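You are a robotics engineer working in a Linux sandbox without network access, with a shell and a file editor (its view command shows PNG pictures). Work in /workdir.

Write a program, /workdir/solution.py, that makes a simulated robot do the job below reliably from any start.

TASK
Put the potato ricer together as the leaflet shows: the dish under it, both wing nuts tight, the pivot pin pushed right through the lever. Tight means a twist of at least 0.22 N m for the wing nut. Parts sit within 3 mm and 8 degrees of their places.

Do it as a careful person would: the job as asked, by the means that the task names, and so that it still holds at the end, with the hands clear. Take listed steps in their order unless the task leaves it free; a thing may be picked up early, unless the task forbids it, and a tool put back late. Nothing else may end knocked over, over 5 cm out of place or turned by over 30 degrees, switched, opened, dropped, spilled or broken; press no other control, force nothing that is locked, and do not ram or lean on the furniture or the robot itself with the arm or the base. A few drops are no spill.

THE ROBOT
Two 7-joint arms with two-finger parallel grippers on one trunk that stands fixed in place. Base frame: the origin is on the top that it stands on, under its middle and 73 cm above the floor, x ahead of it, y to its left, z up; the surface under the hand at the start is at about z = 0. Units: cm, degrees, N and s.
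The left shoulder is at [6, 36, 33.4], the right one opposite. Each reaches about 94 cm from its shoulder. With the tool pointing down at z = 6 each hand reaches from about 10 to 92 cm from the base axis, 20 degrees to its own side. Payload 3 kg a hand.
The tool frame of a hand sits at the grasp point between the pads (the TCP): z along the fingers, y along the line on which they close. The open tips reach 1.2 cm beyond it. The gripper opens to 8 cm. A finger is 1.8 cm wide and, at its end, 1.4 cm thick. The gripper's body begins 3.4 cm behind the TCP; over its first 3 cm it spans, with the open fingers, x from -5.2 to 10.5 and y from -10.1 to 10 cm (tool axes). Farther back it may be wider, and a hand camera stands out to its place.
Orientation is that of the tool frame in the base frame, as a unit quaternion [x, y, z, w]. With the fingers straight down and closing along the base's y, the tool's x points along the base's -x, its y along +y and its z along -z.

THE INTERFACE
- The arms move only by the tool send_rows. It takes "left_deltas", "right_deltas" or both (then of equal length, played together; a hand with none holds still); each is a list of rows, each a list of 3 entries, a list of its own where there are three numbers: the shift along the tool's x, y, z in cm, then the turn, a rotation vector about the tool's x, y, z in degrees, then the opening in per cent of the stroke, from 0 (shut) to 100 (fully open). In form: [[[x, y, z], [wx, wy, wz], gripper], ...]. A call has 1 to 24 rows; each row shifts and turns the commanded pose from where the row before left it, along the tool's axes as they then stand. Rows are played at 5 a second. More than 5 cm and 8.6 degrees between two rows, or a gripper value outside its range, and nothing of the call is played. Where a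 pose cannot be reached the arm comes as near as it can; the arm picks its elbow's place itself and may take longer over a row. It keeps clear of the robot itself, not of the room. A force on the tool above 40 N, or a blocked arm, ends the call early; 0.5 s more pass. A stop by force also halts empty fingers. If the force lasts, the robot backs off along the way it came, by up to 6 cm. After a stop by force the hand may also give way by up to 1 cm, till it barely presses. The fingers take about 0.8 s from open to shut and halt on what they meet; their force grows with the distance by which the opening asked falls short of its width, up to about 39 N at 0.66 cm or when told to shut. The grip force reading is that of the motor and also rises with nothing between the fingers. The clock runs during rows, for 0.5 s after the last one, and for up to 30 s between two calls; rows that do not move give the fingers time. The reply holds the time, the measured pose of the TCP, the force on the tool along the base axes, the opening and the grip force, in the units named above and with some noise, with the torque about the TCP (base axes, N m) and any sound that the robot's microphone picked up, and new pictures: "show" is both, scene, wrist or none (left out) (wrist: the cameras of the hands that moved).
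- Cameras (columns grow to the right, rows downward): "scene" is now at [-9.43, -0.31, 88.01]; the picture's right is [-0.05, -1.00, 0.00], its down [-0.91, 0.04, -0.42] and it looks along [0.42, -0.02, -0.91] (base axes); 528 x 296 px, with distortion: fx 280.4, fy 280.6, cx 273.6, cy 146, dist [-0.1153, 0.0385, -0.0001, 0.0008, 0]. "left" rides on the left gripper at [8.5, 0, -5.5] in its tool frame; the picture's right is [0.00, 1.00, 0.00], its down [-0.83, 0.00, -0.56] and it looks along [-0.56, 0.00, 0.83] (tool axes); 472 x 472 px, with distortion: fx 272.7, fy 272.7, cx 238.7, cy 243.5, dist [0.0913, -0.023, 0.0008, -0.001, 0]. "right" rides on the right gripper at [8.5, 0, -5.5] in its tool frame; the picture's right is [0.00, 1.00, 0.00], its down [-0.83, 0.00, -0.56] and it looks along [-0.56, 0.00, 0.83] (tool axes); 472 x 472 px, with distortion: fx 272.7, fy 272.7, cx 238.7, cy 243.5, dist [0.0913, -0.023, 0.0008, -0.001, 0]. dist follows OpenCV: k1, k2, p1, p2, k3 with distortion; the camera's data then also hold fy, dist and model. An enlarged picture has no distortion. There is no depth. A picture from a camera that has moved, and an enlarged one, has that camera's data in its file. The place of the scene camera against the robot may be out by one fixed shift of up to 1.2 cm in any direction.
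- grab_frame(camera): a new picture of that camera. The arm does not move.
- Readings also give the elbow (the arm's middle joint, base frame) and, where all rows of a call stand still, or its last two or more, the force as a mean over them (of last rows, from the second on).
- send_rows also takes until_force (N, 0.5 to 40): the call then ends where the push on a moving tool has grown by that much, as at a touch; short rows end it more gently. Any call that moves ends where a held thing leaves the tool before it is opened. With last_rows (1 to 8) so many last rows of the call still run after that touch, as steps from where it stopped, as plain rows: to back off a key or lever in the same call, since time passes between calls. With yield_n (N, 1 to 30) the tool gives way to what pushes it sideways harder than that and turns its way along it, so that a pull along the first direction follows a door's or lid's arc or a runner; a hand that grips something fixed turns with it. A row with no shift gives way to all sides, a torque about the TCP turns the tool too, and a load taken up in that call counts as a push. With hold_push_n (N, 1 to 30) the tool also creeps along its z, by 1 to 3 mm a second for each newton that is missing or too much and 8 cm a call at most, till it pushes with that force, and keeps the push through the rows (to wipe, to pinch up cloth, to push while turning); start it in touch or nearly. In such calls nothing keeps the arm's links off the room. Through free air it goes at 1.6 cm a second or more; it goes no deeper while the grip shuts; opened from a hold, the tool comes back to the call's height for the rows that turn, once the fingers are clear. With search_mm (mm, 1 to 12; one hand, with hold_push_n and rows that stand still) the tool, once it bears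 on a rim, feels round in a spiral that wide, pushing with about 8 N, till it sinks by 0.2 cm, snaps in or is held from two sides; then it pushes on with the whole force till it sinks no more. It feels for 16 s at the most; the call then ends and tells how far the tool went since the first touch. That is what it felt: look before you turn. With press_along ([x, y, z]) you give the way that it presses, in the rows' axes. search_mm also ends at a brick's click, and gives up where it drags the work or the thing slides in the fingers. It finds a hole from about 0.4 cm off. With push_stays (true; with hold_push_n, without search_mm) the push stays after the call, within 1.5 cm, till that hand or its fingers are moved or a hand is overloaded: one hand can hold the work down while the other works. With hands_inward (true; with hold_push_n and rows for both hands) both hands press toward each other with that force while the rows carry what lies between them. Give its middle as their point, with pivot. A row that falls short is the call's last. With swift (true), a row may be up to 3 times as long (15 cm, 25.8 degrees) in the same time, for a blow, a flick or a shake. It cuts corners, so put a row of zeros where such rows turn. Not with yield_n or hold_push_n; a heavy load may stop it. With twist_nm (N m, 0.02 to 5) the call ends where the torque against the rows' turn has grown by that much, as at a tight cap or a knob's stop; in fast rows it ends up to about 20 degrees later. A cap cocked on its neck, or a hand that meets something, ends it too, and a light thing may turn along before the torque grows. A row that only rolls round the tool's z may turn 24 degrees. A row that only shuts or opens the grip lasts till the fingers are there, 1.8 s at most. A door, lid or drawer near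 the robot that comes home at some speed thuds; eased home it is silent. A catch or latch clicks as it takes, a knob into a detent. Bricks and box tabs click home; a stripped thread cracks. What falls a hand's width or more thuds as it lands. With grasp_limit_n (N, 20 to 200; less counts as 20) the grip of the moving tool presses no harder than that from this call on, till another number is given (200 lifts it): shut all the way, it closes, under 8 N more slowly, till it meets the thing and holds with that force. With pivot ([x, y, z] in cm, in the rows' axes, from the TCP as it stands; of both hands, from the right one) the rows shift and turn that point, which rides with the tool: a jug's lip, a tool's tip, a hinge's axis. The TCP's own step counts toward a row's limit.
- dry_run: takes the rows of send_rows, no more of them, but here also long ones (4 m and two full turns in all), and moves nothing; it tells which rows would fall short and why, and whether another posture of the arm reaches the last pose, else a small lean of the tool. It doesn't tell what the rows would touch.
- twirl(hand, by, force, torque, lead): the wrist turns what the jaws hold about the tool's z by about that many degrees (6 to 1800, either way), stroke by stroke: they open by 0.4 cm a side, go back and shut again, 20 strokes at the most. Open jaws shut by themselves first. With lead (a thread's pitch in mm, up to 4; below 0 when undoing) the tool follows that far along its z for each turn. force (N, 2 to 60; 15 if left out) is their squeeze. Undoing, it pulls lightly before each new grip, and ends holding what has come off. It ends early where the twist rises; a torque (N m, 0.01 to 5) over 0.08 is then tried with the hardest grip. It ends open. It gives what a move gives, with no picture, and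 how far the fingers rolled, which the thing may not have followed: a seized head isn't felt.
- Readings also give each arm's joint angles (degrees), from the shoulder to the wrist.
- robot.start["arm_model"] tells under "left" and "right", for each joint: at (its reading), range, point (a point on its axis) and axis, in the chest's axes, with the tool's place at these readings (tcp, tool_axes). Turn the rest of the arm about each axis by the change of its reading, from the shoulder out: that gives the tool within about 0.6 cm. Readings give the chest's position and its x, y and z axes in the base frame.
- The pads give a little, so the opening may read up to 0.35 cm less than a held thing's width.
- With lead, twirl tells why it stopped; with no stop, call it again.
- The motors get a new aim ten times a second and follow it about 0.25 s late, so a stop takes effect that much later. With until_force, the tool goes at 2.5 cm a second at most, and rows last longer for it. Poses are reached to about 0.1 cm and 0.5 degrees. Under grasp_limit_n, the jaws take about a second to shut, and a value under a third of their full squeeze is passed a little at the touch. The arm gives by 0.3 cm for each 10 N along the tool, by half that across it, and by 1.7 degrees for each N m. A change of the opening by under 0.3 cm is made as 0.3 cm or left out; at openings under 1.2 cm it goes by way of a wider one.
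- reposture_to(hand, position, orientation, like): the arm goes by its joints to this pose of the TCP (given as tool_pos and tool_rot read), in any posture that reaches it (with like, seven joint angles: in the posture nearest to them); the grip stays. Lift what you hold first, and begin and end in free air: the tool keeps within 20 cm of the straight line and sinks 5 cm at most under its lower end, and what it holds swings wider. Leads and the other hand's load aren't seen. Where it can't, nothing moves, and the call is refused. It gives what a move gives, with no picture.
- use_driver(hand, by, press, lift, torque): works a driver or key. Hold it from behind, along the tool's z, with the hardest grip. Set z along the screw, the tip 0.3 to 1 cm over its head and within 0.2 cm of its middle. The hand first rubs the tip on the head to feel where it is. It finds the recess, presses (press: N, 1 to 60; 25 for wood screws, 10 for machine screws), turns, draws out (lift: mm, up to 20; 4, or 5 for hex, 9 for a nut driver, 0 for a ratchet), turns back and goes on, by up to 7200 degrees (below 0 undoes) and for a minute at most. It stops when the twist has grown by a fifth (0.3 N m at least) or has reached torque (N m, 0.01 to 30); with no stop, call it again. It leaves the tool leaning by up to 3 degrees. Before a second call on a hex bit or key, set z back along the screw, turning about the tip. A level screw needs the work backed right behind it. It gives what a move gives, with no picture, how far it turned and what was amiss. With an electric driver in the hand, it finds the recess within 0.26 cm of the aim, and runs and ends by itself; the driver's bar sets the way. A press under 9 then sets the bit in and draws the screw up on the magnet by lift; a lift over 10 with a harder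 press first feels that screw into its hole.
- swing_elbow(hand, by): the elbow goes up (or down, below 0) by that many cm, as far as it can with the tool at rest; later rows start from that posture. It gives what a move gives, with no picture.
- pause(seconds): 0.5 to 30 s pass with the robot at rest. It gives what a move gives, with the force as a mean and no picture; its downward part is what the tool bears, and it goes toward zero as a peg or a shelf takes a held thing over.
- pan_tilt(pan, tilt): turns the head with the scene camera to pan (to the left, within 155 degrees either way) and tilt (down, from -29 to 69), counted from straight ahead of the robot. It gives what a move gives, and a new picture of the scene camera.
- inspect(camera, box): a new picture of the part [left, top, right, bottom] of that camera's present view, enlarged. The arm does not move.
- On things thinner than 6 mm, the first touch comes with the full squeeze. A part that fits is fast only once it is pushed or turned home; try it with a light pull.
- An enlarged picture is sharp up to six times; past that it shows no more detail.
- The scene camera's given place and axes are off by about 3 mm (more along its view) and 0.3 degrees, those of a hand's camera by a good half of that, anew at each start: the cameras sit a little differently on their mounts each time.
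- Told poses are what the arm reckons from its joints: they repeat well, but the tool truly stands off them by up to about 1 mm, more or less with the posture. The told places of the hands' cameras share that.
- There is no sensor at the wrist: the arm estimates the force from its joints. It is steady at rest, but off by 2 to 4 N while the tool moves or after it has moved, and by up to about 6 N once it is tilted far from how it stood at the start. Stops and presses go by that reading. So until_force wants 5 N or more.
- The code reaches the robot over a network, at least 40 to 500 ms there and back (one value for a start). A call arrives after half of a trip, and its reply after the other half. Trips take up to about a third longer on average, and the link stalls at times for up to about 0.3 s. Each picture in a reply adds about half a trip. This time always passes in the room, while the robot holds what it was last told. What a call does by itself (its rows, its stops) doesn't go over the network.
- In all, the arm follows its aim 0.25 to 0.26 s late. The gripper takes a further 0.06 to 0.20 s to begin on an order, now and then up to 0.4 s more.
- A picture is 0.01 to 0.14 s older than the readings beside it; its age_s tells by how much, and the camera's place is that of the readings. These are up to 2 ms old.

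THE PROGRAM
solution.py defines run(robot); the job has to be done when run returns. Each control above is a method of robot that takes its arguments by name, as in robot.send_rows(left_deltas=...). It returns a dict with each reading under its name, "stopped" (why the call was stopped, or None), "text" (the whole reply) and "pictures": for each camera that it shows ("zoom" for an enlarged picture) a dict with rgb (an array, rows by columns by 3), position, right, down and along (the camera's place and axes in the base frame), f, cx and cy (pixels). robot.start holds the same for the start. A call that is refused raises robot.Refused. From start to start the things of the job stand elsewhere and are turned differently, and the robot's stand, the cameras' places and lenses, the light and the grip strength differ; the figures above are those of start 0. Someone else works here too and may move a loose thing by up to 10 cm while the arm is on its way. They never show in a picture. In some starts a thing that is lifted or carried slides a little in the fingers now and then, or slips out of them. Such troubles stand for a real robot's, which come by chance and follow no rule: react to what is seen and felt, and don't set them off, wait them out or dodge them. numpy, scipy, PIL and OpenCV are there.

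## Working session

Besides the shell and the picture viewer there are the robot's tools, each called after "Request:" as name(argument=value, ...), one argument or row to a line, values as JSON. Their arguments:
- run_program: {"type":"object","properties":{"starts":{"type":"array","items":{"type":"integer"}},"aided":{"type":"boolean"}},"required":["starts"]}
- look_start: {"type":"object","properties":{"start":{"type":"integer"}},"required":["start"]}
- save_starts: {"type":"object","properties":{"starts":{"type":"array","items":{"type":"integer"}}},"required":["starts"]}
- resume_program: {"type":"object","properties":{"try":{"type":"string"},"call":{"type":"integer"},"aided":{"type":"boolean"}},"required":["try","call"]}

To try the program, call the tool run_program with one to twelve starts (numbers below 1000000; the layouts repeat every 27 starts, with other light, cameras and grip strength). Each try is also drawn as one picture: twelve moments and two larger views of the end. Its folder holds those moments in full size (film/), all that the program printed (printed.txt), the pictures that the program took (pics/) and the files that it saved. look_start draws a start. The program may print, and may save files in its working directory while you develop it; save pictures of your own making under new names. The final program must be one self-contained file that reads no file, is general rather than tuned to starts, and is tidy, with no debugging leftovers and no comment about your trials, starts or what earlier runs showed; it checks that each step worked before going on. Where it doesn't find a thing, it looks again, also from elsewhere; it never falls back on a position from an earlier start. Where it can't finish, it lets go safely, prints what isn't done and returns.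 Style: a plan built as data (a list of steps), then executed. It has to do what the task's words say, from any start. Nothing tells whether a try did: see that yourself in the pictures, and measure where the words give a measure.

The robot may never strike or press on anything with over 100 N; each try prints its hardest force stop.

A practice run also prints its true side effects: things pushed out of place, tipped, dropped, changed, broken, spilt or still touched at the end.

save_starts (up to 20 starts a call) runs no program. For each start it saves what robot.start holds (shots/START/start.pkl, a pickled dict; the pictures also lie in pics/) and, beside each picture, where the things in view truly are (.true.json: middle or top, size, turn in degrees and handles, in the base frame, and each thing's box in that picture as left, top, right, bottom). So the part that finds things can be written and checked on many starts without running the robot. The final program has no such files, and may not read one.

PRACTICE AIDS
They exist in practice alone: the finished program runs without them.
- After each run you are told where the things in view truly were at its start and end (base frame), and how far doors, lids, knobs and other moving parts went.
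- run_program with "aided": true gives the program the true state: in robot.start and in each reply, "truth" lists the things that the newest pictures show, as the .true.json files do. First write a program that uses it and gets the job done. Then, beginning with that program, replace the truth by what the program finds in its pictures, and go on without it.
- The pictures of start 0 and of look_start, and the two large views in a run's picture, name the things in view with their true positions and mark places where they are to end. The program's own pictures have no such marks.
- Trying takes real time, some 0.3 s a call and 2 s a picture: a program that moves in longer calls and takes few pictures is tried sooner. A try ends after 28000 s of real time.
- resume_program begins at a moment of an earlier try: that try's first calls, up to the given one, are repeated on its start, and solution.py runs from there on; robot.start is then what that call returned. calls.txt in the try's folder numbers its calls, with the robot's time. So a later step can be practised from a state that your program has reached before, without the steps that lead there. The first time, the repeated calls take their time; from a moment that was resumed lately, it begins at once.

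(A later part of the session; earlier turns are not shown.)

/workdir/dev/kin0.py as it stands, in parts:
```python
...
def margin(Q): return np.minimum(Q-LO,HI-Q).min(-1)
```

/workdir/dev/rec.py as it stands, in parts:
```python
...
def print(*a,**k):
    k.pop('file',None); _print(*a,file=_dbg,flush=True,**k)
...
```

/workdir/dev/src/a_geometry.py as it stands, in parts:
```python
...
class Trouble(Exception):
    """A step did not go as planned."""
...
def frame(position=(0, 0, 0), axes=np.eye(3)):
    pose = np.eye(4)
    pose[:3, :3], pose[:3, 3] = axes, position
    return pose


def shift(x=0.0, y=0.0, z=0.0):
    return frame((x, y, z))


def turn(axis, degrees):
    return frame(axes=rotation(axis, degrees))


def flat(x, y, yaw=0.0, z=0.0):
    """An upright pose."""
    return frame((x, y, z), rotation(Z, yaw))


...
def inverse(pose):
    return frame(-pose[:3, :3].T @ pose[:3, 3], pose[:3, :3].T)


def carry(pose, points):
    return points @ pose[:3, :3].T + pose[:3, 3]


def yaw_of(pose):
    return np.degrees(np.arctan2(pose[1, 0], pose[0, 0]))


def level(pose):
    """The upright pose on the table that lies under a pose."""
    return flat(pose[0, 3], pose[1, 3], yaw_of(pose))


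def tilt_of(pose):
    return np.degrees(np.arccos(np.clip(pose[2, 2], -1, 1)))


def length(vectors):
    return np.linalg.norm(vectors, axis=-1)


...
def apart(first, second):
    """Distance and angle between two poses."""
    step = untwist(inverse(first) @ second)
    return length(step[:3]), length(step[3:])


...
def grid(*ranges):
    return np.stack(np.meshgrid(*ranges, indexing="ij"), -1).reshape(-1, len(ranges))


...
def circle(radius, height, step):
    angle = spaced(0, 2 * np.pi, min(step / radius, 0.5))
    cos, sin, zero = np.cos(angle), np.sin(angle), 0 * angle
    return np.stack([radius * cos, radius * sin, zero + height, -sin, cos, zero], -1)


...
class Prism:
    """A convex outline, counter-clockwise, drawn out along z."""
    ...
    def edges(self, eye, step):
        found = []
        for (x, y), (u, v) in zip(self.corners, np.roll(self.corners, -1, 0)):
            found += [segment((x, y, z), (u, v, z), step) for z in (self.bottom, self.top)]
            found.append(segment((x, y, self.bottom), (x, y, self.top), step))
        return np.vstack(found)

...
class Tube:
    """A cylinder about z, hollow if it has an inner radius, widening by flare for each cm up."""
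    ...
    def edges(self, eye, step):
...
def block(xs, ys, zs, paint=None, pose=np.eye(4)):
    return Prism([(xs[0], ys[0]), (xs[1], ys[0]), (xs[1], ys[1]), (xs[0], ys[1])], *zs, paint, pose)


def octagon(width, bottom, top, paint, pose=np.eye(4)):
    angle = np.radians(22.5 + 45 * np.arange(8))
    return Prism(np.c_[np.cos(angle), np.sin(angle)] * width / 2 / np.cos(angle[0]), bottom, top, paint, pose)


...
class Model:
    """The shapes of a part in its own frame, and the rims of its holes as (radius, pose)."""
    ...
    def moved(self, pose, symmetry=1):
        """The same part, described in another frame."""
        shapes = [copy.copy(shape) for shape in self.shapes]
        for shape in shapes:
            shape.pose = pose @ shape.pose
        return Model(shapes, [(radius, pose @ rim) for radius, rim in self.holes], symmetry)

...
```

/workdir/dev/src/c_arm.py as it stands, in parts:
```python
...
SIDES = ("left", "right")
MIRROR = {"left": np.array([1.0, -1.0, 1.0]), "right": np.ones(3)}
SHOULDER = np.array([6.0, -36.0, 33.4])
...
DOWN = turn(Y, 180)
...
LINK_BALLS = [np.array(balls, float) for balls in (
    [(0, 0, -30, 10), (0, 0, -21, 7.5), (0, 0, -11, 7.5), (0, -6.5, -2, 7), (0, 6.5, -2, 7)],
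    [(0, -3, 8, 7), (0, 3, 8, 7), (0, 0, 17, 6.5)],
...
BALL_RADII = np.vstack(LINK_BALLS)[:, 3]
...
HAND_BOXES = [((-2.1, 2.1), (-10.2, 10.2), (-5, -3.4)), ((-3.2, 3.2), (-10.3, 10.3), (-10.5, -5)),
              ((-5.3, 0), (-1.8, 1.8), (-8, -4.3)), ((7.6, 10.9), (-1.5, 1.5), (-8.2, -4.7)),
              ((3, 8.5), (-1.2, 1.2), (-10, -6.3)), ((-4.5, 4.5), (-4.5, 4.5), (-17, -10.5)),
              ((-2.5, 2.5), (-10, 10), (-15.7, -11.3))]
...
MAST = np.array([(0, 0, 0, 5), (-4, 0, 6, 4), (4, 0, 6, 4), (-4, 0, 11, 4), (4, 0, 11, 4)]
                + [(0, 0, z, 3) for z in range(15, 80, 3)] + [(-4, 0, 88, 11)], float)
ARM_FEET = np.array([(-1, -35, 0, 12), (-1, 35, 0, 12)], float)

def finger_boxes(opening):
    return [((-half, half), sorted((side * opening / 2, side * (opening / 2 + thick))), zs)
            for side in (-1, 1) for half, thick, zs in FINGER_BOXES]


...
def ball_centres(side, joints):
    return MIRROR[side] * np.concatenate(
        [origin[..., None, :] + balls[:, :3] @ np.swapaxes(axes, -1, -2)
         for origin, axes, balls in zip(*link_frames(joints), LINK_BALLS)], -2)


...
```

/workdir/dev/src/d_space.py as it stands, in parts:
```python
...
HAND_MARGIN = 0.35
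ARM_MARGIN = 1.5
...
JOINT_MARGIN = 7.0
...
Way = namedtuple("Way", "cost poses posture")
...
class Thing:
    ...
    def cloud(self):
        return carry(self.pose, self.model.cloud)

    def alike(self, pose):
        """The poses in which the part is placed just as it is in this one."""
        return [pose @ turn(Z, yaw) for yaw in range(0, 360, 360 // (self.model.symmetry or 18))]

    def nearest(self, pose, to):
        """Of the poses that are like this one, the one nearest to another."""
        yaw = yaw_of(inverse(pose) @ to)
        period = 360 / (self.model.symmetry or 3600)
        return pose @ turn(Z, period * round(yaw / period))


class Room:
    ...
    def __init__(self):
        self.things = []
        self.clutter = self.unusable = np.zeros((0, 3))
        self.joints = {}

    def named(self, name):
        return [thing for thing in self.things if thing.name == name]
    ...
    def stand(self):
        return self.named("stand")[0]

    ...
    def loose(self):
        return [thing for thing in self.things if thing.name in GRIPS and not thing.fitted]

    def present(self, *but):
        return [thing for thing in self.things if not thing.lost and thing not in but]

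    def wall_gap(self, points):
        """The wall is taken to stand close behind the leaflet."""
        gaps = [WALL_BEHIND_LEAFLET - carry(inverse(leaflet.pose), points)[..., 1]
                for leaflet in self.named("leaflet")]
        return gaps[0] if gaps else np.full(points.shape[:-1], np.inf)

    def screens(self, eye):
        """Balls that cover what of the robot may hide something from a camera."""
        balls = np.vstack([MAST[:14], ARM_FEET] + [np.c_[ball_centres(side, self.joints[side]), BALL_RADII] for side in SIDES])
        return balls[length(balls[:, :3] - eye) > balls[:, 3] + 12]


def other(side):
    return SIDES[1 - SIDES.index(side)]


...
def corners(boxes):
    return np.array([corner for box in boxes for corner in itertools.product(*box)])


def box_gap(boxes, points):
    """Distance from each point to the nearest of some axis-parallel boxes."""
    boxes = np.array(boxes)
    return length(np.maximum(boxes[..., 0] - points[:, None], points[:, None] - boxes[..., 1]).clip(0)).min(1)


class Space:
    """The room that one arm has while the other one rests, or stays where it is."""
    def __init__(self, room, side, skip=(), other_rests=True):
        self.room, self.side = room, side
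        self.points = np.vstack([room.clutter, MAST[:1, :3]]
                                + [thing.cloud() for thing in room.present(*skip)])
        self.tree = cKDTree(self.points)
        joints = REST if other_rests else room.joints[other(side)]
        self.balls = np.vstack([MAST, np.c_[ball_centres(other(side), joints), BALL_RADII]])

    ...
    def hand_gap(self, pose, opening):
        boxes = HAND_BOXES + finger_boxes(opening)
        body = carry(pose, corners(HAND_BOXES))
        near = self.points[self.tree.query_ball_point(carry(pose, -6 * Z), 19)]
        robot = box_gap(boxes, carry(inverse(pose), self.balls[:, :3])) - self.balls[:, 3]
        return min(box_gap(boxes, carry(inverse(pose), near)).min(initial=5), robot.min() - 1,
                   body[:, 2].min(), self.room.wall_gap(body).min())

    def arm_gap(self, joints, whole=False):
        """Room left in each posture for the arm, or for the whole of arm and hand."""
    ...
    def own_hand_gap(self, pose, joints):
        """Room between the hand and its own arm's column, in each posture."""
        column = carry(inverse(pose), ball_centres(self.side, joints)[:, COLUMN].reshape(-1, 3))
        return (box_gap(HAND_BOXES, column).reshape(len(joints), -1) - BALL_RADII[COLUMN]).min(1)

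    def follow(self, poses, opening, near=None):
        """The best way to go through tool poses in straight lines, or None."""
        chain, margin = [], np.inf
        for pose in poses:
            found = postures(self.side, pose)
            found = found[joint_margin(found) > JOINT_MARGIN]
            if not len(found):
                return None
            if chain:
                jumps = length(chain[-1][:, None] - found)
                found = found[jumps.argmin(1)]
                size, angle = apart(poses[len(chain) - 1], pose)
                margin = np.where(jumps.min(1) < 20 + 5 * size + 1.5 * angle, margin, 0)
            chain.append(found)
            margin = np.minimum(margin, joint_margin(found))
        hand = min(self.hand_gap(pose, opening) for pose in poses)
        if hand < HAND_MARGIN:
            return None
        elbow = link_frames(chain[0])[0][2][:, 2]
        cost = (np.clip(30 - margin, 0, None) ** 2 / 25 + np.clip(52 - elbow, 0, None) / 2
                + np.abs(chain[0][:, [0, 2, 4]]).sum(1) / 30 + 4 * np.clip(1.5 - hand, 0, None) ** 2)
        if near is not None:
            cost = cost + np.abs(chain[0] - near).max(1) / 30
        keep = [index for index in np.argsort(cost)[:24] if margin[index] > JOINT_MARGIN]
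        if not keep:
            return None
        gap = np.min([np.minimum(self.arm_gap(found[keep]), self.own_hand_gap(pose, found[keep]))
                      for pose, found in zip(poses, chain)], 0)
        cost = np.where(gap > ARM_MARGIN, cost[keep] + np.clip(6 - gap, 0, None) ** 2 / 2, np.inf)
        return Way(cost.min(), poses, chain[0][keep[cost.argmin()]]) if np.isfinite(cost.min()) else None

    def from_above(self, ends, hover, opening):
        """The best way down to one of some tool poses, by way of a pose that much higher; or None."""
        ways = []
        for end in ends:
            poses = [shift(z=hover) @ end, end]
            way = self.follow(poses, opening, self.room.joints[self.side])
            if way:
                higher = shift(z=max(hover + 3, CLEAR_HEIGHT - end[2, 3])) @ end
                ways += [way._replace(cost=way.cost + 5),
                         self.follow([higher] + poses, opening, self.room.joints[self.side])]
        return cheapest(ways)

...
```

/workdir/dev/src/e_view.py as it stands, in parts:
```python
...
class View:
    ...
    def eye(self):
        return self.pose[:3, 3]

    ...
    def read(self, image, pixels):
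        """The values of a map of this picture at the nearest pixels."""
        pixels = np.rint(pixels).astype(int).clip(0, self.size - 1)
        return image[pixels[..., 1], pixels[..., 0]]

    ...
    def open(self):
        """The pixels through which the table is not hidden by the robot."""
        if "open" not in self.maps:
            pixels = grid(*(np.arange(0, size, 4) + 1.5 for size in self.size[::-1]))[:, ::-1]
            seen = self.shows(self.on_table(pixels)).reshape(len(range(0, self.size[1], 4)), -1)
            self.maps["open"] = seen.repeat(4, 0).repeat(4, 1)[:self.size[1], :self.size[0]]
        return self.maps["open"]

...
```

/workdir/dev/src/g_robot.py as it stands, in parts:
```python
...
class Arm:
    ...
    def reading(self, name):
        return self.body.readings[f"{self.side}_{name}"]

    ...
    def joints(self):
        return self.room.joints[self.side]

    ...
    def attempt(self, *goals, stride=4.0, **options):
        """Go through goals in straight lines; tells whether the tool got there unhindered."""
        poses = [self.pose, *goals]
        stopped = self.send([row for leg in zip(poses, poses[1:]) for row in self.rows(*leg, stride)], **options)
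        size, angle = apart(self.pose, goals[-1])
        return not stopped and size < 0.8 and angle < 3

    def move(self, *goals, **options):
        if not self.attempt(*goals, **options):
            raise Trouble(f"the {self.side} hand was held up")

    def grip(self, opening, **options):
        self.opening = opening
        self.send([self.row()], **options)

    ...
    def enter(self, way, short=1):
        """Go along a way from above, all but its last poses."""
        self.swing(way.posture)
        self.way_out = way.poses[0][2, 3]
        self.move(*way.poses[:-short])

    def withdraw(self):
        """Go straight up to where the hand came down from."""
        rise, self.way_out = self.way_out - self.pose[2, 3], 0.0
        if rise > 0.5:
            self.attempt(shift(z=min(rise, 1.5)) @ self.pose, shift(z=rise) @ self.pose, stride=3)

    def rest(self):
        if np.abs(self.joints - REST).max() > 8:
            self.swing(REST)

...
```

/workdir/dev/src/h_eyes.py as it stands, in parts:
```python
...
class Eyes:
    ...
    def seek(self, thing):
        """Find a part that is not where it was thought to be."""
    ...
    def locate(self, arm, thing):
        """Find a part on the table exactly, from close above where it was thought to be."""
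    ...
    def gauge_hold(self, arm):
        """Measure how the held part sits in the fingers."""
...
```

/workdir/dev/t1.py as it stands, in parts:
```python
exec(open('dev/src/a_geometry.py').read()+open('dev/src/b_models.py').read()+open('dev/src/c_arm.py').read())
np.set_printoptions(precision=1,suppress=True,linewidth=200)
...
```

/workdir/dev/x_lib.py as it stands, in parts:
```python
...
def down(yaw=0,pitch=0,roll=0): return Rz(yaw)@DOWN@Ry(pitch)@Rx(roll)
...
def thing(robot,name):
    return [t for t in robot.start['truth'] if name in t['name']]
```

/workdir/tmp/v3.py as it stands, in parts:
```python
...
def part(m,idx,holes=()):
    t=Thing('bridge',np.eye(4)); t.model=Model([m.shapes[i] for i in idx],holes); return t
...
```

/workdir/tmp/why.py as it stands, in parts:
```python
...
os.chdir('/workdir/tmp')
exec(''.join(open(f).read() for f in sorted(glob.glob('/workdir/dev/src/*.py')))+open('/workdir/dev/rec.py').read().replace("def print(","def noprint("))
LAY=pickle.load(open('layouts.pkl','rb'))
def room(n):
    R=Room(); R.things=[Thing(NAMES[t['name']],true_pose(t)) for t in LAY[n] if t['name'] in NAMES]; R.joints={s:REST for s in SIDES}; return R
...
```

```bash
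cd /workdir && cp -r dev/src tmp/src_v1 && cat > dev/src/b_models.py <<'EOF'


# ---------------------------------------------------------------- the kit

POST = 7.0
SHOULDER_HEIGHT = 15.8
STUD_HEIGHT = 18.4
POSTS = [shift(-POST), shift(POST)]
ALONG_X = turn(Y, 90)
PIVOT = shift(0, 5.1, 3.7)
LEVER_EYE = shift(0, 9.05, 0.9)
WING = [(0.62, 1), (0.9, 0), (1.8, 0.75), (1.8, 1.7), (1.55, 2), (1.15, 2)]

MODELS = {
    "stand": Model(
        [block((-9.42, 9.42), (-5.67, 5.67), (0.08, 1.42), "red"), Tube(4.2, 4.55, 1.42, 1.8, "red")]
        + [Tube(0, 0.6, 1.42, SHOULDER_HEIGHT, "steel", post) for post in POSTS]
        + [Tube(0, 0.37, SHOULDER_HEIGHT, STUD_HEIGHT - 0.1, "steel", post) for post in POSTS], symmetry=2),
    "post": Model([Tube(0, 0.6, 10, SHOULDER_HEIGHT, "steel"),
                   Tube(0, 0.37, SHOULDER_HEIGHT, STUD_HEIGHT - 0.1, "steel")],
                  [(0.29, shift(z=STUD_HEIGHT))], symmetry=0),
    "dish": Model([Tube(3.6, 3.85, 0, 4.3, "blue", flare=0.267), Tube(0, 3.8, 0, 0.5, "blue")],
                  [(3.53, shift(z=0.5))], symmetry=0),
    "spacer": Model([Tube(0.68, 1.17, 0, 5.5, "black")], symmetry=0),
    "cradle": Model(
        [Tube(4.1, 4.77, 0, 0.97, "red"), Tube(3.42, 4.2, 0, 0.3, "red")]
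        + [Tube(0.68, 1.38, 0, 0.97, "red", post) for post in POSTS]
        + [block(xs, (-0.98, 0.98), (0, 0.97), "red") for xs in ((-6, -4.6), (4.6, 6))], symmetry=2),
    "sieve": Model([Tube(3.72, 3.99, 0, 1.97, "steel"), Tube(0, 3.9, 0, 0.3, "steel")], symmetry=0),
    "barrel": Model([Tube(3.37, 3.63, 0, 5.97, "steel")], symmetry=0),
    "plunger": Model([Tube(0, 3.27, 0, 1, "white"), Tube(0, 0.6, 1, 10.7, "steel"),
                      Tube(0, 0.38, 10.7, 10.9, "steel")], symmetry=0),
    "bridge": Model(
        [block((-8.5, 8.5), (-1.29, 1.29), (0, 1), "red"), block((-1.17, 1.17), (-5.7, 6.4), (0, 1), "red"),
         block((-1.17, 1.17), (-5.7, -4.5), (1, 2.8), "red"), block((-1.17, 1.17), (4.2, 6.4), (1, 2.8), "red"),
         block((-1.17, 1.17), (6.07, 6.4), (2.8, 3.6), "red"),
         Tube(0.45, 1.1, 0.45, 1.17, "red", PIVOT @ ALONG_X), Tube(0, 1.1, -1.45, -0.45, "red", PIVOT @ ALONG_X)]
        + [block(xs, (-5.7, -4.5), (2.8, 4.1), "red") for xs in ((-1.17, -0.45), (0.45, 1.17))],
        [(0.68, shift(z=1))] + [(0.46, post @ shift(z=1)) for post in POSTS]),
    "nut": Model([Tube(0.43, 0.92, 0, 1, "steel")]
                 + [Prism(WING, -0.24, 0.24, "steel", turn(Z, yaw) @ turn(X, 90)) for yaw in (0, 180)], symmetry=2),
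    "lever": Model([block((-1.2, 1.2), (-9.85, -3.3), (0, 1.8), "black"),
                    block((-0.4, 0.4), (-3.3, 8.5), (0, 1.8), "steel"),
                    Tube(0.45, 0.9, -0.4, 0.4, "steel", LEVER_EYE @ ALONG_X)]),
    "pin": Model([octagon(2, 0, 2.2, "brass", shift(z=1) @ ALONG_X),
                  Tube(0, 0.385, -2.3, 0, "steel", shift(z=1) @ ALONG_X)]),
    "leaflet": Model([block((-21, 21), (0, 30.5), (0, 0.3), "print", turn(X, 60))]),
}
MODELS["posts"] = joined([MODELS["post"].moved(post) for post in POSTS], symmetry=2)

# The turn that brings a part that is the same either way up on to itself.
FLIPS = {"spacer": shift(z=5.5) @ turn(X, 180), "barrel": shift(z=5.97) @ turn(X, 180),
         "lever": shift(z=1.8) @ turn(Y, 180)}

# How a part may lie after a fall: its turn from upright, and its symmetry about the vertical then.
TIPPED = {"spacer": [(turn(Y, 90), 2)], "barrel": [(turn(Y, 90), 2)], "plunger": [(turn(Y, 105.4), 1)],
          "pin": [(turn(Y, 90), 8)], "lever": [(turn(Y, 90), 1)],
          "nut": [(turn(X, 90) @ turn(Z, roll), 1) for roll in (0, -22, 22)]}

# Where the fingers close on a part: how much the grip is disliked, the turn about z, the point after that turn, the
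# lean about x, the width that the fingers meet along y, and their opening before.
GRIPS = {
    "dish": [(0, 0, (0, 4.72, 3.7), -14, 0.45, 2.5)],
    "spacer": [(0, 0, (0, 0, 5.1), 0, 2.32, 4.2)],
    "cradle": [(abs(yaw) / 8, yaw, (0, 4.1, 1.3), 0, 1.2, 3.2) for yaw in (0, -25, 25, -50, 50)],
    "sieve": [(0, 0, (0, 3.85, 2.1), 0, 0.33, 2.0)],
    "barrel": [(0, 0, (0, 3.5, 5.4), 0, 0.35, 2.0), (20, 0, (0, 0, 5.4), 0, 7.26, 8.0)],
    "plunger": [(0, 0, (0, 0, 10), 0, 1.15, 3.4), (10, 0, (0, 0, 7.5), 0, 1.15, 3.4)],
    "bridge": [(0, 90, (-2.8, 0, 1.35), 0, 2.32, 4.2), (2, 90, (2.7, 0, 1.75), 0, 2.32, 4.2),
               (12, 90, (-5.1, 0, 2.6), 0, 2.32, 4.2)]
              + [(cost, 0, (side * x, 0, 1.35), 0, 2.58, 4.4)
                 for cost, x in ((4, 2.9), (7, 4.6), (20, 7.3)) for side in (-1, 1)],
    "nut": [(0, 0, (0, 0, 1.35), 0, 1.8, 4.4), (8, 90, (0, 0, 1.35), 0, 3.6, 5.4)],
    "lever": [(0, 90, (0.3, 0, 1.5), 0, 0.78, 3.0), (8, 90, (-4.6, 0, 1.5), 0, 2.4, 4.4),
              (16, 90, (5, 0, 1.5), 0, 0.78, 3.0)] + [(20, 90, (-5.5, 0, 0.9), lean, 1.8, 4.0) for lean in (-90, 90)],
    "pin": [(0, 0, (1.3, 0, 1.35), 0, 2.0, 4.0), (10, 90, (0, 0.1, 1.35), 0, 4.6, 6.4)],
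}


@functools.lru_cache(None)
def attitudes(name):
    """The ways in which a part can rest on the table, upright first: its pose and its model in a level frame."""
    found = [(np.eye(4), MODELS[name])]
    for pose, symmetry in TIPPED.get(name, []):
        points = carry(pose, MODELS[name].edges(1e3 * pose[0, :3], 0.1)[0])
        low, high = points.min(0), points.max(0)
        pose = shift(*-(low + high)[:2] / 2, -low[2]) @ pose
        found.append((pose, MODELS[name].moved(pose, symmetry)))
    return found
EOF
python3 - <<'EOF'
import re
def sub(f,a,b,n=1):
    p='/workdir/dev/src/'+f; s=open(p).read(); assert s.count(a)>=1,(f,a); open(p,'w').write(s.replace(a,b) if n==0 else s.replace(a,b,n))
s=open('/workdir/dev/src/a_geometry.py').read().rstrip('\n')+'''


def joined(models, symmetry=1):
    return Model([shape for model in models for shape in model.shapes],
                 [hole for model in models for hole in model.holes], symmetry)
'''
open('/workdir/dev/src/a_geometry.py','w').write(s)
sub('c_arm.py',"[(0, 0, -30, 10), (0, 0, -21, 7.5), (0, 0, -11, 7.5), (0, -6.5, -2, 7), (0, 6.5, -2, 7)],","[(0, 0, -19, 6.5), (0, -1.5, -11, 6.5), (0, 1.5, -11, 6.5), (0, -6.5, -1, 6.7), (0, 6.5, -1, 6.7)],")
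s=open('/workdir/dev/src/c_arm.py').read()
a=s.index('MAST = '); b=s.index('\n\ndef finger_boxes')
s=s[:a]+'''HEAD = np.array([-10.0, 0, 88, 12])

# The mast of the head, facing ahead, and the feet of the arms.
FIXTURES = Model(
    [Tube(0, 4.8, 0, 3.2, None), Tube(0, 3.7, 3.2, 8.6, None), block((-10.5, 7.3), (-2.5, 2.5), (8.6, 10.8)),
     block((-1.6, 1.6), (-1.6, 1.6), (0, 55), pose=shift(-0.3, 0, 10.6) @ turn(Y, -9))]
    + [shape for y in (-36, 36) for shape in (
        Tube(0, 7, 0, 12, None, shift(6, y)), block((-9.5, 11), (y - 9.9, y + 9.9), (0, 2.5)),
        block((-9, 7), (y - 7.5, y + 7.5), (2.5, 9)))])
'''+s[b:]
open('/workdir/dev/src/c_arm.py','w').write(s)

sub('d_space.py',"        self.joints = {}\n","        self.joints = {}\n        self.mishaps = []\n")
sub('d_space.py','''        """Balls that cover what of the robot may hide something from a camera."""
        balls = np.vstack([MAST[:14], ARM_FEET] + [np.c_[ball_centres(side, self.joints[side]), BALL_RADII] for side in SIDES])
''','''        """Balls that cover what of the arms may hide something from a camera."""
        balls = np.vstack([np.c_[ball_centres(side, self.joints[side]), BALL_RADII] for side in SIDES])
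''')
sub('d_space.py','''        self.points = np.vstack([room.clutter, MAST[:1, :3]]
                                + [thing.cloud() for thing in room.present(*skip)])''','''        self.points = np.vstack([room.clutter, FIXTURES.cloud] + [thing.cloud() for thing in room.present(*skip)])''')
sub('d_space.py',"np.vstack([MAST, np.c_[","np.vstack([HEAD, np.c_[")
sub('d_space.py','''        return min(box_gap(boxes, carry(inverse(pose), near)).min(initial=5), robot.min() - 1,
                   body[:, 2].min(), self.room.wall_gap(body).min())''','''        return min(box_gap(boxes, carry(inverse(pose), near)).min(initial=5), robot.min() - 0.5,
                   body[:, 2].min(), self.room.wall_gap(body).min(), 5 if tip_height(pose, opening) > 0 else 0)''')
sub('d_space.py','''def box_gap(boxes, points):''','''def tip_height(pose, opening):
    return carry(pose, corners(finger_boxes(opening)))[:, 2].min()


def box_gap(boxes, points):''')
sub('d_space.py','''        chain, margin = [], np.inf
        for pose in poses:
''','''        chain, margin, hand = [], np.inf, np.inf
        for pose in poses[::-1]:
            hand = min(hand, self.hand_gap(pose, opening))
            if hand < HAND_MARGIN:
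                return None
        for pose in poses:
''')
sub('d_space.py','''        hand = min(self.hand_gap(pose, opening) for pose in poses)
        if hand < HAND_MARGIN:
            return None
''','')
sub('d_space.py','''        if near is not None:
            cost = cost + np.abs(chain[0] - near).max(1) / 30
        keep = [index for index in np.argsort(cost)[:24] if margin[index] > JOINT_MARGIN]
        if not keep:
            return None
        gap = np.min([np.minimum(self.arm_gap(found[keep]), self.own_hand_gap(pose, found[keep]))
                      for pose, found in zip(poses, chain)], 0)
        cost = np.where(gap > ARM_MARGIN, cost[keep] + np.clip(6 - gap, 0, None) ** 2 / 2, np.inf)
        return Way(cost.min(), poses, chain[0][keep[cost.argmin()]]) if np.isfinite(cost.min()) else None
''','''        cost += np.abs(chain[0] - self.room.joints[self.side]).max(1) / 30 + self.bad_luck(poses[-1])
        order = [index for index in np.argsort(cost) if margin[index] > JOINT_MARGIN]
        keep = order[:8] + order[8::1 + len(order) // 16]
        if not keep:
            return None
        gap = np.min([np.minimum(self.arm_gap(found[keep]), self.own_hand_gap(pose, found[keep]))
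                      for pose, found in zip(poses, chain)], 0)
        cost = np.where(gap > ARM_MARGIN, cost[keep] + np.clip(6 - gap, 0, None) ** 2 / 2, np.inf)
        return Way(cost.min(), poses, chain[0][keep[cost.argmin()]]) if np.isfinite(cost.min()) else None

    def bad_luck(self, pose):
        """An extra cost for a pose like one in which this hand has failed before."""
        return 15 * sum(side == self.side and np.less(apart(pose, failed), (2.5, 25)).all()
                        for side, failed in self.room.mishaps)
''')
sub('d_space.py',"def follow(self, poses, opening, near=None):","def follow(self, poses, opening):")
sub('d_space.py','''            way = self.follow(poses, opening, self.room.joints[self.side])''','''            way = self.follow(poses, opening)''')
sub('d_space.py','''                ways += [way._replace(cost=way.cost + 5),
                         self.follow([higher] + poses, opening, self.room.joints[self.side])]''','''                ways += [way._replace(cost=way.cost + 5), self.follow([higher] + poses, opening)]''')
EOF
cat > dev/src/i_hands.py <<'EOF'


# ---------------------------------------------------------------- carrying

Grasp = namedtuple("Grasp", "cost pose width opening")
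Goal = namedtuple("Goal", "poses hover")
Carry = namedtuple("Carry", "cost side grasp way")
TOUCH = 7.0
TIP_GAP = 0.1
PITCHES = (0, -15, 15, -30, 30, -45, 45, -60, 60)
NOWHERE = np.zeros((0, 3))


def off_table(pose, opening):
    """A tool pose, raised as far as the fingertips need."""
    return shift(z=max(0, TIP_GAP - tip_height(pose, opening))) @ pose


@functools.lru_cache(None)
def grasps(name):
    """The ways to hold a part, the handiest first."""
    model, found = MODELS[name], []
    for cost, yaw, point, lean, width, opening in GRIPS[name]:
        flips = (0,) if model.symmetry != 1 and not any(point[:2]) else (0, 180)
        for flip, pitch in itertools.product(flips, PITCHES):
            pose = turn(Z, yaw) @ frame(point) @ turn(X, lean) @ DOWN @ turn(Z, flip) @ turn(Y, pitch)
            pose = off_table(pose, opening) if abs(lean) < 45 else pose
            if box_gap(HAND_BOXES, carry(inverse(pose), model.cloud)).min() > 0.25:
                found.append(Grasp(cost + 2 * (pitch / 15) ** 2, pose, width, opening))
    return sorted(found, key=lambda grasp: grasp.cost)


def stances(thing, grasp):
    """The tool poses in which a part can be gripped from above as it lies, each with the part's pose in the hand."""
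    found = []
    flips = [np.eye(4)] + [flip for name, flip in FLIPS.items() if name == thing.name]
    for pose in (each for flip in flips for each in thing.alike(thing.pose @ flip)):
        exact = pose @ grasp.pose
        if exact[2, 2] < -0.4 and abs(exact[2, 1]) < 0.42:
            end = off_table(exact, grasp.opening)
            passing = (shift(z=rise) @ end for rise in (0, 1, 2, 3))
            if end[2, 3] < exact[2, 3] + 0.8 and (tilt_of(pose) < 20 or all(
                    box_gap(finger_boxes(grasp.opening), carry(inverse(each), thing.cloud())).min() > 0.1
                    for each in passing)):
                found.append((end, inverse(end) @ pose))
    return found


def reach_penalty(points, near=36.0, far=68.0):
    """By how much points on the table lie out of the easy reach of both arms."""
    radii = [length((points - SHOULDER * MIRROR[side])[..., :2]) for side in SIDES]
    return sum(np.clip(near - radius, 0, None) + np.clip(radius - far, 0, None) for radius in radii)


class Hands:
    """Picks parts up and puts them down."""

    def __init__(self, room, arms, eyes):
        self.room, self.arms, self.eyes = room, arms, eyes

    def holder(self):
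        return next((arm for arm in self.arms.values() if arm.held), None)

    def plan(self, thing, goal, skip=()):
        """The arm, grasp and way down that serve best to take a part and bring it to its goal, if any; or None."""
        spaces = {side: Space(self.room, side, [thing, *skip]) for side in SIDES}
        best = Carry(np.inf, None, None, None)
        for grasp, side in itertools.product(grasps(thing.name), SIDES):
            if grasp.cost + 2 >= best.cost:
                break
            ends = [end for end, _ in stances(thing, grasp)]
            hover = 5.5 + max([0] + [thing.cloud()[:, 2].max() - end[2, 3] for end in ends])
            there = spaces[side].from_above(ends, hover, grasp.opening)
            if there and grasp.cost + there.cost < best.cost:
                back = there._replace(cost=0) if goal is None else spaces[side].from_above(
                    [pose @ grasp.pose for pose in goal.poses], goal.hover, grasp.opening)
                if back and grasp.cost + there.cost + back.cost < best.cost:
                    best = Carry(grasp.cost + there.cost + back.cost, side, grasp, there)
        print("plan", thing.name, best.side, round(best.cost, 1), best.grasp and best.grasp.cost)  # DEBUG
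        return best if best.side else None

    def aim(self, thing, goal):
        """Bring a hand right over a part: the arm, its grasp and its stance; None if there is no way."""
        for _ in range(6):
            if thing.lost:
                self.eyes.seek(thing)
            plan = self.plan(thing, goal)
            if plan is None:
                return None
            arm, grasp, (*_, above, planned) = self.arms[plan.side], plan.grasp, plan.way.poses
            self.arms[other(arm.side)].rest()
            arm.enter(plan.way, grasp.opening)
            self.eyes.locate(arm, thing)
            for end, hold in stances(thing, grasp):
                poses = [shift(z=above[2, 3] - planned[2, 3]) @ end, end]
                if np.less(apart(planned, end), (2.5, 9)).all() and Space(self.room, arm.side, [thing]).follow(
                        poses, grasp.opening):
                    arm.move(poses[0])
                    return arm, grasp, (end, hold)
        raise Trouble(f"found no way to take the {thing.name}")

    def close_on(self, arm, thing, grasp, end):
        arm.task = end
        if not arm.attempt(end, stride=0.5, until_force=10) and arm.pose[2, 3] > end[2, 3] + 0.25:
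            raise Trouble(f"the fingers met something on the way to the {thing.name}")
        arm.grasp = grasp
        arm.grip(0)
        print("grip", thing.name, arm.width, arm.reading("finger_force"))  # DEBUG
        if abs(arm.width - grasp.width) > min(0.6, 0.6 * grasp.width):
            arm.grip(grasp.opening)
            raise Trouble(f"the fingers did not close properly on the {thing.name}")

    def take(self, thing, goal):
        """Pick a part up so that it can be brought to its goal: the arm that holds it, or None if none can."""
        aimed = self.aim(thing, goal)
        if aimed is None:
            return None
        arm, grasp, (end, hold) = aimed
        self.close_on(arm, thing, grasp, end)
        arm.held, arm.hold = thing, hold
        arm.withdraw()
        self.eyes.gauge_hold(arm)
        return arm

    def bring(self, arm, goal):
        """Bring the held part to hover over its goal; tells whether there is a way."""
        for _ in range(3):
            way = Space(self.room, arm.side, [arm.held]).from_above(
                [pose @ inverse(arm.hold) for pose in goal.poses], goal.hover, arm.grasp.opening)
            if way is None:
                return False
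            arm.enter(way, 0)
            if self.eyes.gauge_hold(arm):
                return True
        raise Trouble(f"the {arm.held.name} does not stay still in the fingers")

    def lower(self, arm, seat, entry):
        """Lower the held part to its seat, gently from the height of entry over it on; tells how far it stayed short."""
        end = arm.held.nearest(seat, arm.held.pose) @ inverse(arm.hold)
        arm.move(shift(z=entry + 0.5) @ end, stride=1)
        short = np.inf
        while short > 0.3 and arm.pose[2, 3] - end[2, 3] < short - 0.3:
            short = arm.pose[2, 3] - end[2, 3]
            arm.attempt(shift(z=short) @ end, shift(z=-0.25) @ end, stride=0.3, until_force=TOUCH)
            print("lower", arm.held.name, (arm.pose - end)[:3, 3], arm.reading("wrist_force"))  # DEBUG
            if arm.pose[2, 3] - end[2, 3] < 0.3:
                break
        return arm.pose[2, 3] - end[2, 3]

    def let_go(self, arm, pose):
        thing, arm.held = arm.held, None
        thing.pose = thing.nearest(pose, thing.pose)
        arm.grip(arm.grasp.opening)
        arm.move(shift(z=4) @ arm.pose if abs(arm.pose[2, 1]) < 0.5 else arm.pose @ shift(z=-4), stride=1)

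    def free_places(self, thing, keep_clear):
        """Upright poses on the table where a part is out of the way and in easy reach, the best first."""
        taken = np.vstack([self.room.unusable, keep_clear, FIXTURES.cloud]
                          + [each.cloud() for each in self.room.present(thing)])
        tree = cKDTree(taken[:, :2])
        spots = grid(np.arange(8.0, 62, 2), np.arange(-50.0, 51, 2), [0])
        spots = spots[(self.room.wall_gap(spots) > 8 + thing.model.radius) & (tree.query(spots[:, :2])[0] > 3)]
        turns = range(0, 360 // thing.model.symmetry, 45) if thing.model.symmetry else [0]
        poses = [flat(x, y, yaw_of(thing.pose) + yaw) for x, y, _ in spots for yaw in turns]
        gaps = np.array([tree.query(carry(pose, thing.model.cloud[::5])[:, :2])[0].min() for pose in poses])
        places = np.array(poses)[:, :3, 3]
        costs = (reach_penalty(places) + 2 * np.clip(6 - gaps, 0, None) + length(places - thing.pose[:3, 3]) / 30
                 + np.clip(22 - length(places - self.room.stand.pose[:3, 3]), 0, None) / 2)
        chosen = []
        for index in np.argsort(costs):
            if gaps[index] > 2.5 and all(max(np.divide(apart(poses[index], each), (6, 60))) > 1 for each in chosen):
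                chosen.append(poses[index])
                if len(chosen) == 8:
                    break
        return chosen

    def uncover(self, thing, keep_clear):
        """Move the neighbours that keep the hands from a part."""
        if thing.lost:
            self.eyes.seek(thing)
        near = sorted((each for each in self.room.loose() if each is not thing and not each.lost),
                      key=lambda each: length(each.pose[:3, 3] - thing.pose[:3, 3]))[:4]
        sets = (group for count in range(3) for group in itertools.combinations(near, count))
        for group in sets:
            if self.plan(thing, None, group) and all(self.plan(each, None) for each in group):
                for each in group:
                    self.put_aside(each, np.vstack([keep_clear, carry(level(thing.pose), circle(10, 0, 2)[:, :3])]))
                return
        raise Trouble(f"no hand can get at the {thing.name}")

    def put_aside(self, thing, keep_clear=NOWHERE):
        """Stand a part on a free spot of the table."""
        if not self.holder():
            self.uncover(thing, keep_clear)
        for place in self.free_places(thing, keep_clear):
            goal = Goal(thing.alike(place), 4.0)
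            arm = self.holder() or self.take(thing, goal)
            if arm and self.bring(arm, goal):
                if self.lower(arm, place, 0.5) < 0.5:
                    self.let_go(arm, place)
                    print("aside", thing.name, place[:2, 3])  # DEBUG
                    return
                arm.withdraw()
        raise Trouble(f"found no place to put the {thing.name} down")

    def fetch(self, thing, goal):
        """Bring a part to hover over its goal, by way of the table if it takes another grasp: the arm that holds it."""
        for _ in range(3):
            arm = self.holder() or self.take(thing, goal)
            if arm and self.bring(arm, goal):
                return arm
            self.put_aside(thing)
        raise Trouble(f"found no way to bring the {thing.name} to its place")
EOF
```

```text
(no output)
```

```bash
cd /workdir && ls -la dev dev/src tmp | head -120 && wc -l dev/src/*
```

```text
dev:
total 128
drwxr-xr-x 3 agent agent 4096 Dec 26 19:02 .
drwxr-xr-x 9 agent agent 4096 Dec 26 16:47 ..
-rw-r--r-- 1 agent agent 4622 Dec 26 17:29 L.py
-rw-r--r-- 1 agent agent  105 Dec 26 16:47 build.sh
-rw-r--r-- 1 agent agent  993 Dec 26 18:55 calls.py
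-rw-r--r-- 1 agent agent 3086 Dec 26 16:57 d1.py
-rw-r--r-- 1 agent agent 2551 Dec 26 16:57 d2.py
-rw-r--r-- 1 agent agent 1303 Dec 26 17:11 d3.py
-rw-r--r-- 1 agent agent 2281 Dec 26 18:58 d4.py
-rw-r--r-- 1 agent agent  903 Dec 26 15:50 e1.py
-rw-r--r-- 1 agent agent 1757 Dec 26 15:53 e2.py
-rw-r--r-- 1 agent agent 1555 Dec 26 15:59 e3.py
-rw-r--r-- 1 agent agent 1386 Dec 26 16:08 e4.py
-rw-r--r-- 1 agent agent 1282 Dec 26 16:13 e5.py
-rw-r--r-- 1 agent agent  623 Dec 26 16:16 e6.py
-rw-r--r-- 1 agent agent  550 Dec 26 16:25 e7.py
-rw-r--r-- 1 agent agent 1018 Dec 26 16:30 e8.py
-rw-r--r-- 1 agent agent  578 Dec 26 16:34 e9.py
-rw-r--r-- 1 agent agent 1659 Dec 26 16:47 fake.py
-rw-r--r-- 1 agent agent 1895 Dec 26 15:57 kin0.py
-rw-r--r-- 1 agent agent  172 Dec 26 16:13 last.sh
-rw-r--r-- 1 agent agent 1263 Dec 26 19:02 layouts.py
-rw-r--r-- 1 agent agent 1868 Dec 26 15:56 meas.py
-rw-r--r-- 1 agent agent  521 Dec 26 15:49 mont.py
-rw-r--r-- 1 agent agent 2335 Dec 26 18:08 plansim.py
-rw-r--r-- 1 agent agent 3378 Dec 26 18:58 rec.py
drwxr-xr-x 2 agent agent 4096 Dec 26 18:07 src
-rw-r--r-- 1 agent agent 1247 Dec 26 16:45 t1.py
-rw-r--r-- 1 agent agent 2355 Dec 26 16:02 x_asm.py
-rw-r--r-- 1 agent agent 2720 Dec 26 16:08 x_lib.py
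-rw-r--r-- 1 agent agent 1090 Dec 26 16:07 x_more.py

dev/src:
total 116
drwxr-xr-x 2 agent agent  4096 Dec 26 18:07 .
drwxr-xr-x 3 agent agent  4096 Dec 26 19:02 ..
-rw-r--r-- 1 agent agent  9965 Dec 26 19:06 a_geometry.py
-rw-r--r-- 1 agent agent  5380 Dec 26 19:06 b_models.py
-rw-r--r-- 1 agent agent  5121 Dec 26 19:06 c_arm.py
-rw-r--r-- 1 agent agent 12402 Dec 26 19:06 d_space.py
-rw-r--r-- 1 agent agent 12247 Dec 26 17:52 e_view.py
-rw-r--r-- 1 agent agent  6623 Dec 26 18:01 f_find.py
-rw-r--r-- 1 agent agent  7053 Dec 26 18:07 g_robot.py
-rw-r--r-- 1 agent agent  7499 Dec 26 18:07 h_eyes.py
-rw-r--r-- 1 agent agent 10768 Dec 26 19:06 i_hands.py
-rw-r--r-- 1 agent agent 14258 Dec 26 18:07 j_job.py

tmp:
total 32588
drwxr-xr-x 3 agent agent     4096 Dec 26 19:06 .
drwxr-xr-x 9 agent agent     4096 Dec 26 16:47 ..
-rw-r--r-- 1 agent agent  2015084 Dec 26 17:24 a.png
-rw-r--r-- 1 agent agent  2767562 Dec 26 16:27 all_a.png
-rw-r--r-- 1 agent agent  3107338 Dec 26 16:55 b.png
-rw-r--r-- 1 agent agent        0 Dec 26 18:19 dbg.txt
-rw-r--r-- 1 agent agent  1011785 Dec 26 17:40 f1.png
-rw-r--r-- 1 agent agent      327 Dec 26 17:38 f1.py
-rw-r--r-- 1 agent agent     1162 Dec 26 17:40 f2.py
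-rw-r--r-- 1 agent agent      522 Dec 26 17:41 f3.py
-rw-r--r-- 1 agent agent   200702 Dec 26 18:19 lay.png
-rw-r--r-- 1 agent agent     1471 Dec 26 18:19 laydraw.py
-rw-r--r-- 1 agent agent    72890 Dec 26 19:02 layouts.pkl
-rw-r--r-- 1 agent agent 15422656 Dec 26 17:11 log.pkl
-rw-r--r-- 1 agent agent  1113395 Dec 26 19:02 m1.png
-rw-r--r-- 1 agent agent      765 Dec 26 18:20 m1.py
-rw-r--r-- 1 agent agent  2181589 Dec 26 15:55 m2.png
-rw-r--r-- 1 agent agent   834475 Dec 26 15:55 m3.png
-rw-r--r-- 1 agent agent      660 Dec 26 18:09 p1.py
-rw-r--r-- 1 agent agent     2295 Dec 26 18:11 plan0.txt
-rw-r--r-- 1 agent agent     2865 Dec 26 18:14 plan10.txt
-rw-r--r-- 1 agent agent     3061 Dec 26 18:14 plan11.txt
-rw-r--r-- 1 agent agent     3183 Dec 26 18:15 plan12.txt
-rw-r--r-- 1 agent agent     3057 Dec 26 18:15 plan14.txt
-rw-r--r-- 1 agent agent     3112 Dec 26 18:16 plan15.txt
-rw-r--r-- 1 agent agent     1900 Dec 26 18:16 plan16.txt
-rw-r--r-- 1 agent agent     2770 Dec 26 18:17 plan19.txt
-rw-r--r-- 1 agent agent     3528 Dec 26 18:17 plan20.txt
-rw-r--r-- 1 agent agent     3182 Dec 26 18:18 plan26.txt
-rw-r--r-- 1 agent agent     2786 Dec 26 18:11 plan3.txt
-rw-r--r-- 1 agent agent     2918 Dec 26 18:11 plan4.txt
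-rw-r--r-- 1 agent agent     2775 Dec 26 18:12 plan5.txt
-rw-r--r-- 1 agent agent     2772 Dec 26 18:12 plan6.txt
-rw-r--r-- 1 agent agent     3039 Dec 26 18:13 plan7.txt
-rw-r--r-- 1 agent agent     2977 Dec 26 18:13 plan8.txt
-rw-r--r-- 1 agent agent     2764 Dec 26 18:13 plan9.txt
drwxr-xr-x 2 agent agent     4096 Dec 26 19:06 src_v1
-rw-r--r-- 1 agent agent     1099 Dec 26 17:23 v1.py
-rw-r--r-- 1 agent agent     1952 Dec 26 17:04 v2.py
-rw-r--r-- 1 agent agent     1166 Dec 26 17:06 v3.py
-rw-r--r-- 1 agent agent  4489425 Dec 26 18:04 v4.png
-rw-r--r-- 1 agent agent     2006 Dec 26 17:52 v4.py
-rw-r--r-- 1 agent agent     2237 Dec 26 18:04 v4.txt
-rw-r--r-- 1 agent agent     1363 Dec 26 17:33 v5.py
-rw-r--r-- 1 agent agent     1963 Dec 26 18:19 why.py
  254 dev/src/a_geometry.py
   89 dev/src/b_models.py
  103 dev/src/c_arm.py
  265 dev/src/d_space.py
  210 dev/src/e_view.py
  118 dev/src/f_find.py
  160 dev/src/g_robot.py
  144 dev/src/h_eyes.py
  213 dev/src/i_hands.py
  285 dev/src/j_job.py
 1841 total
```

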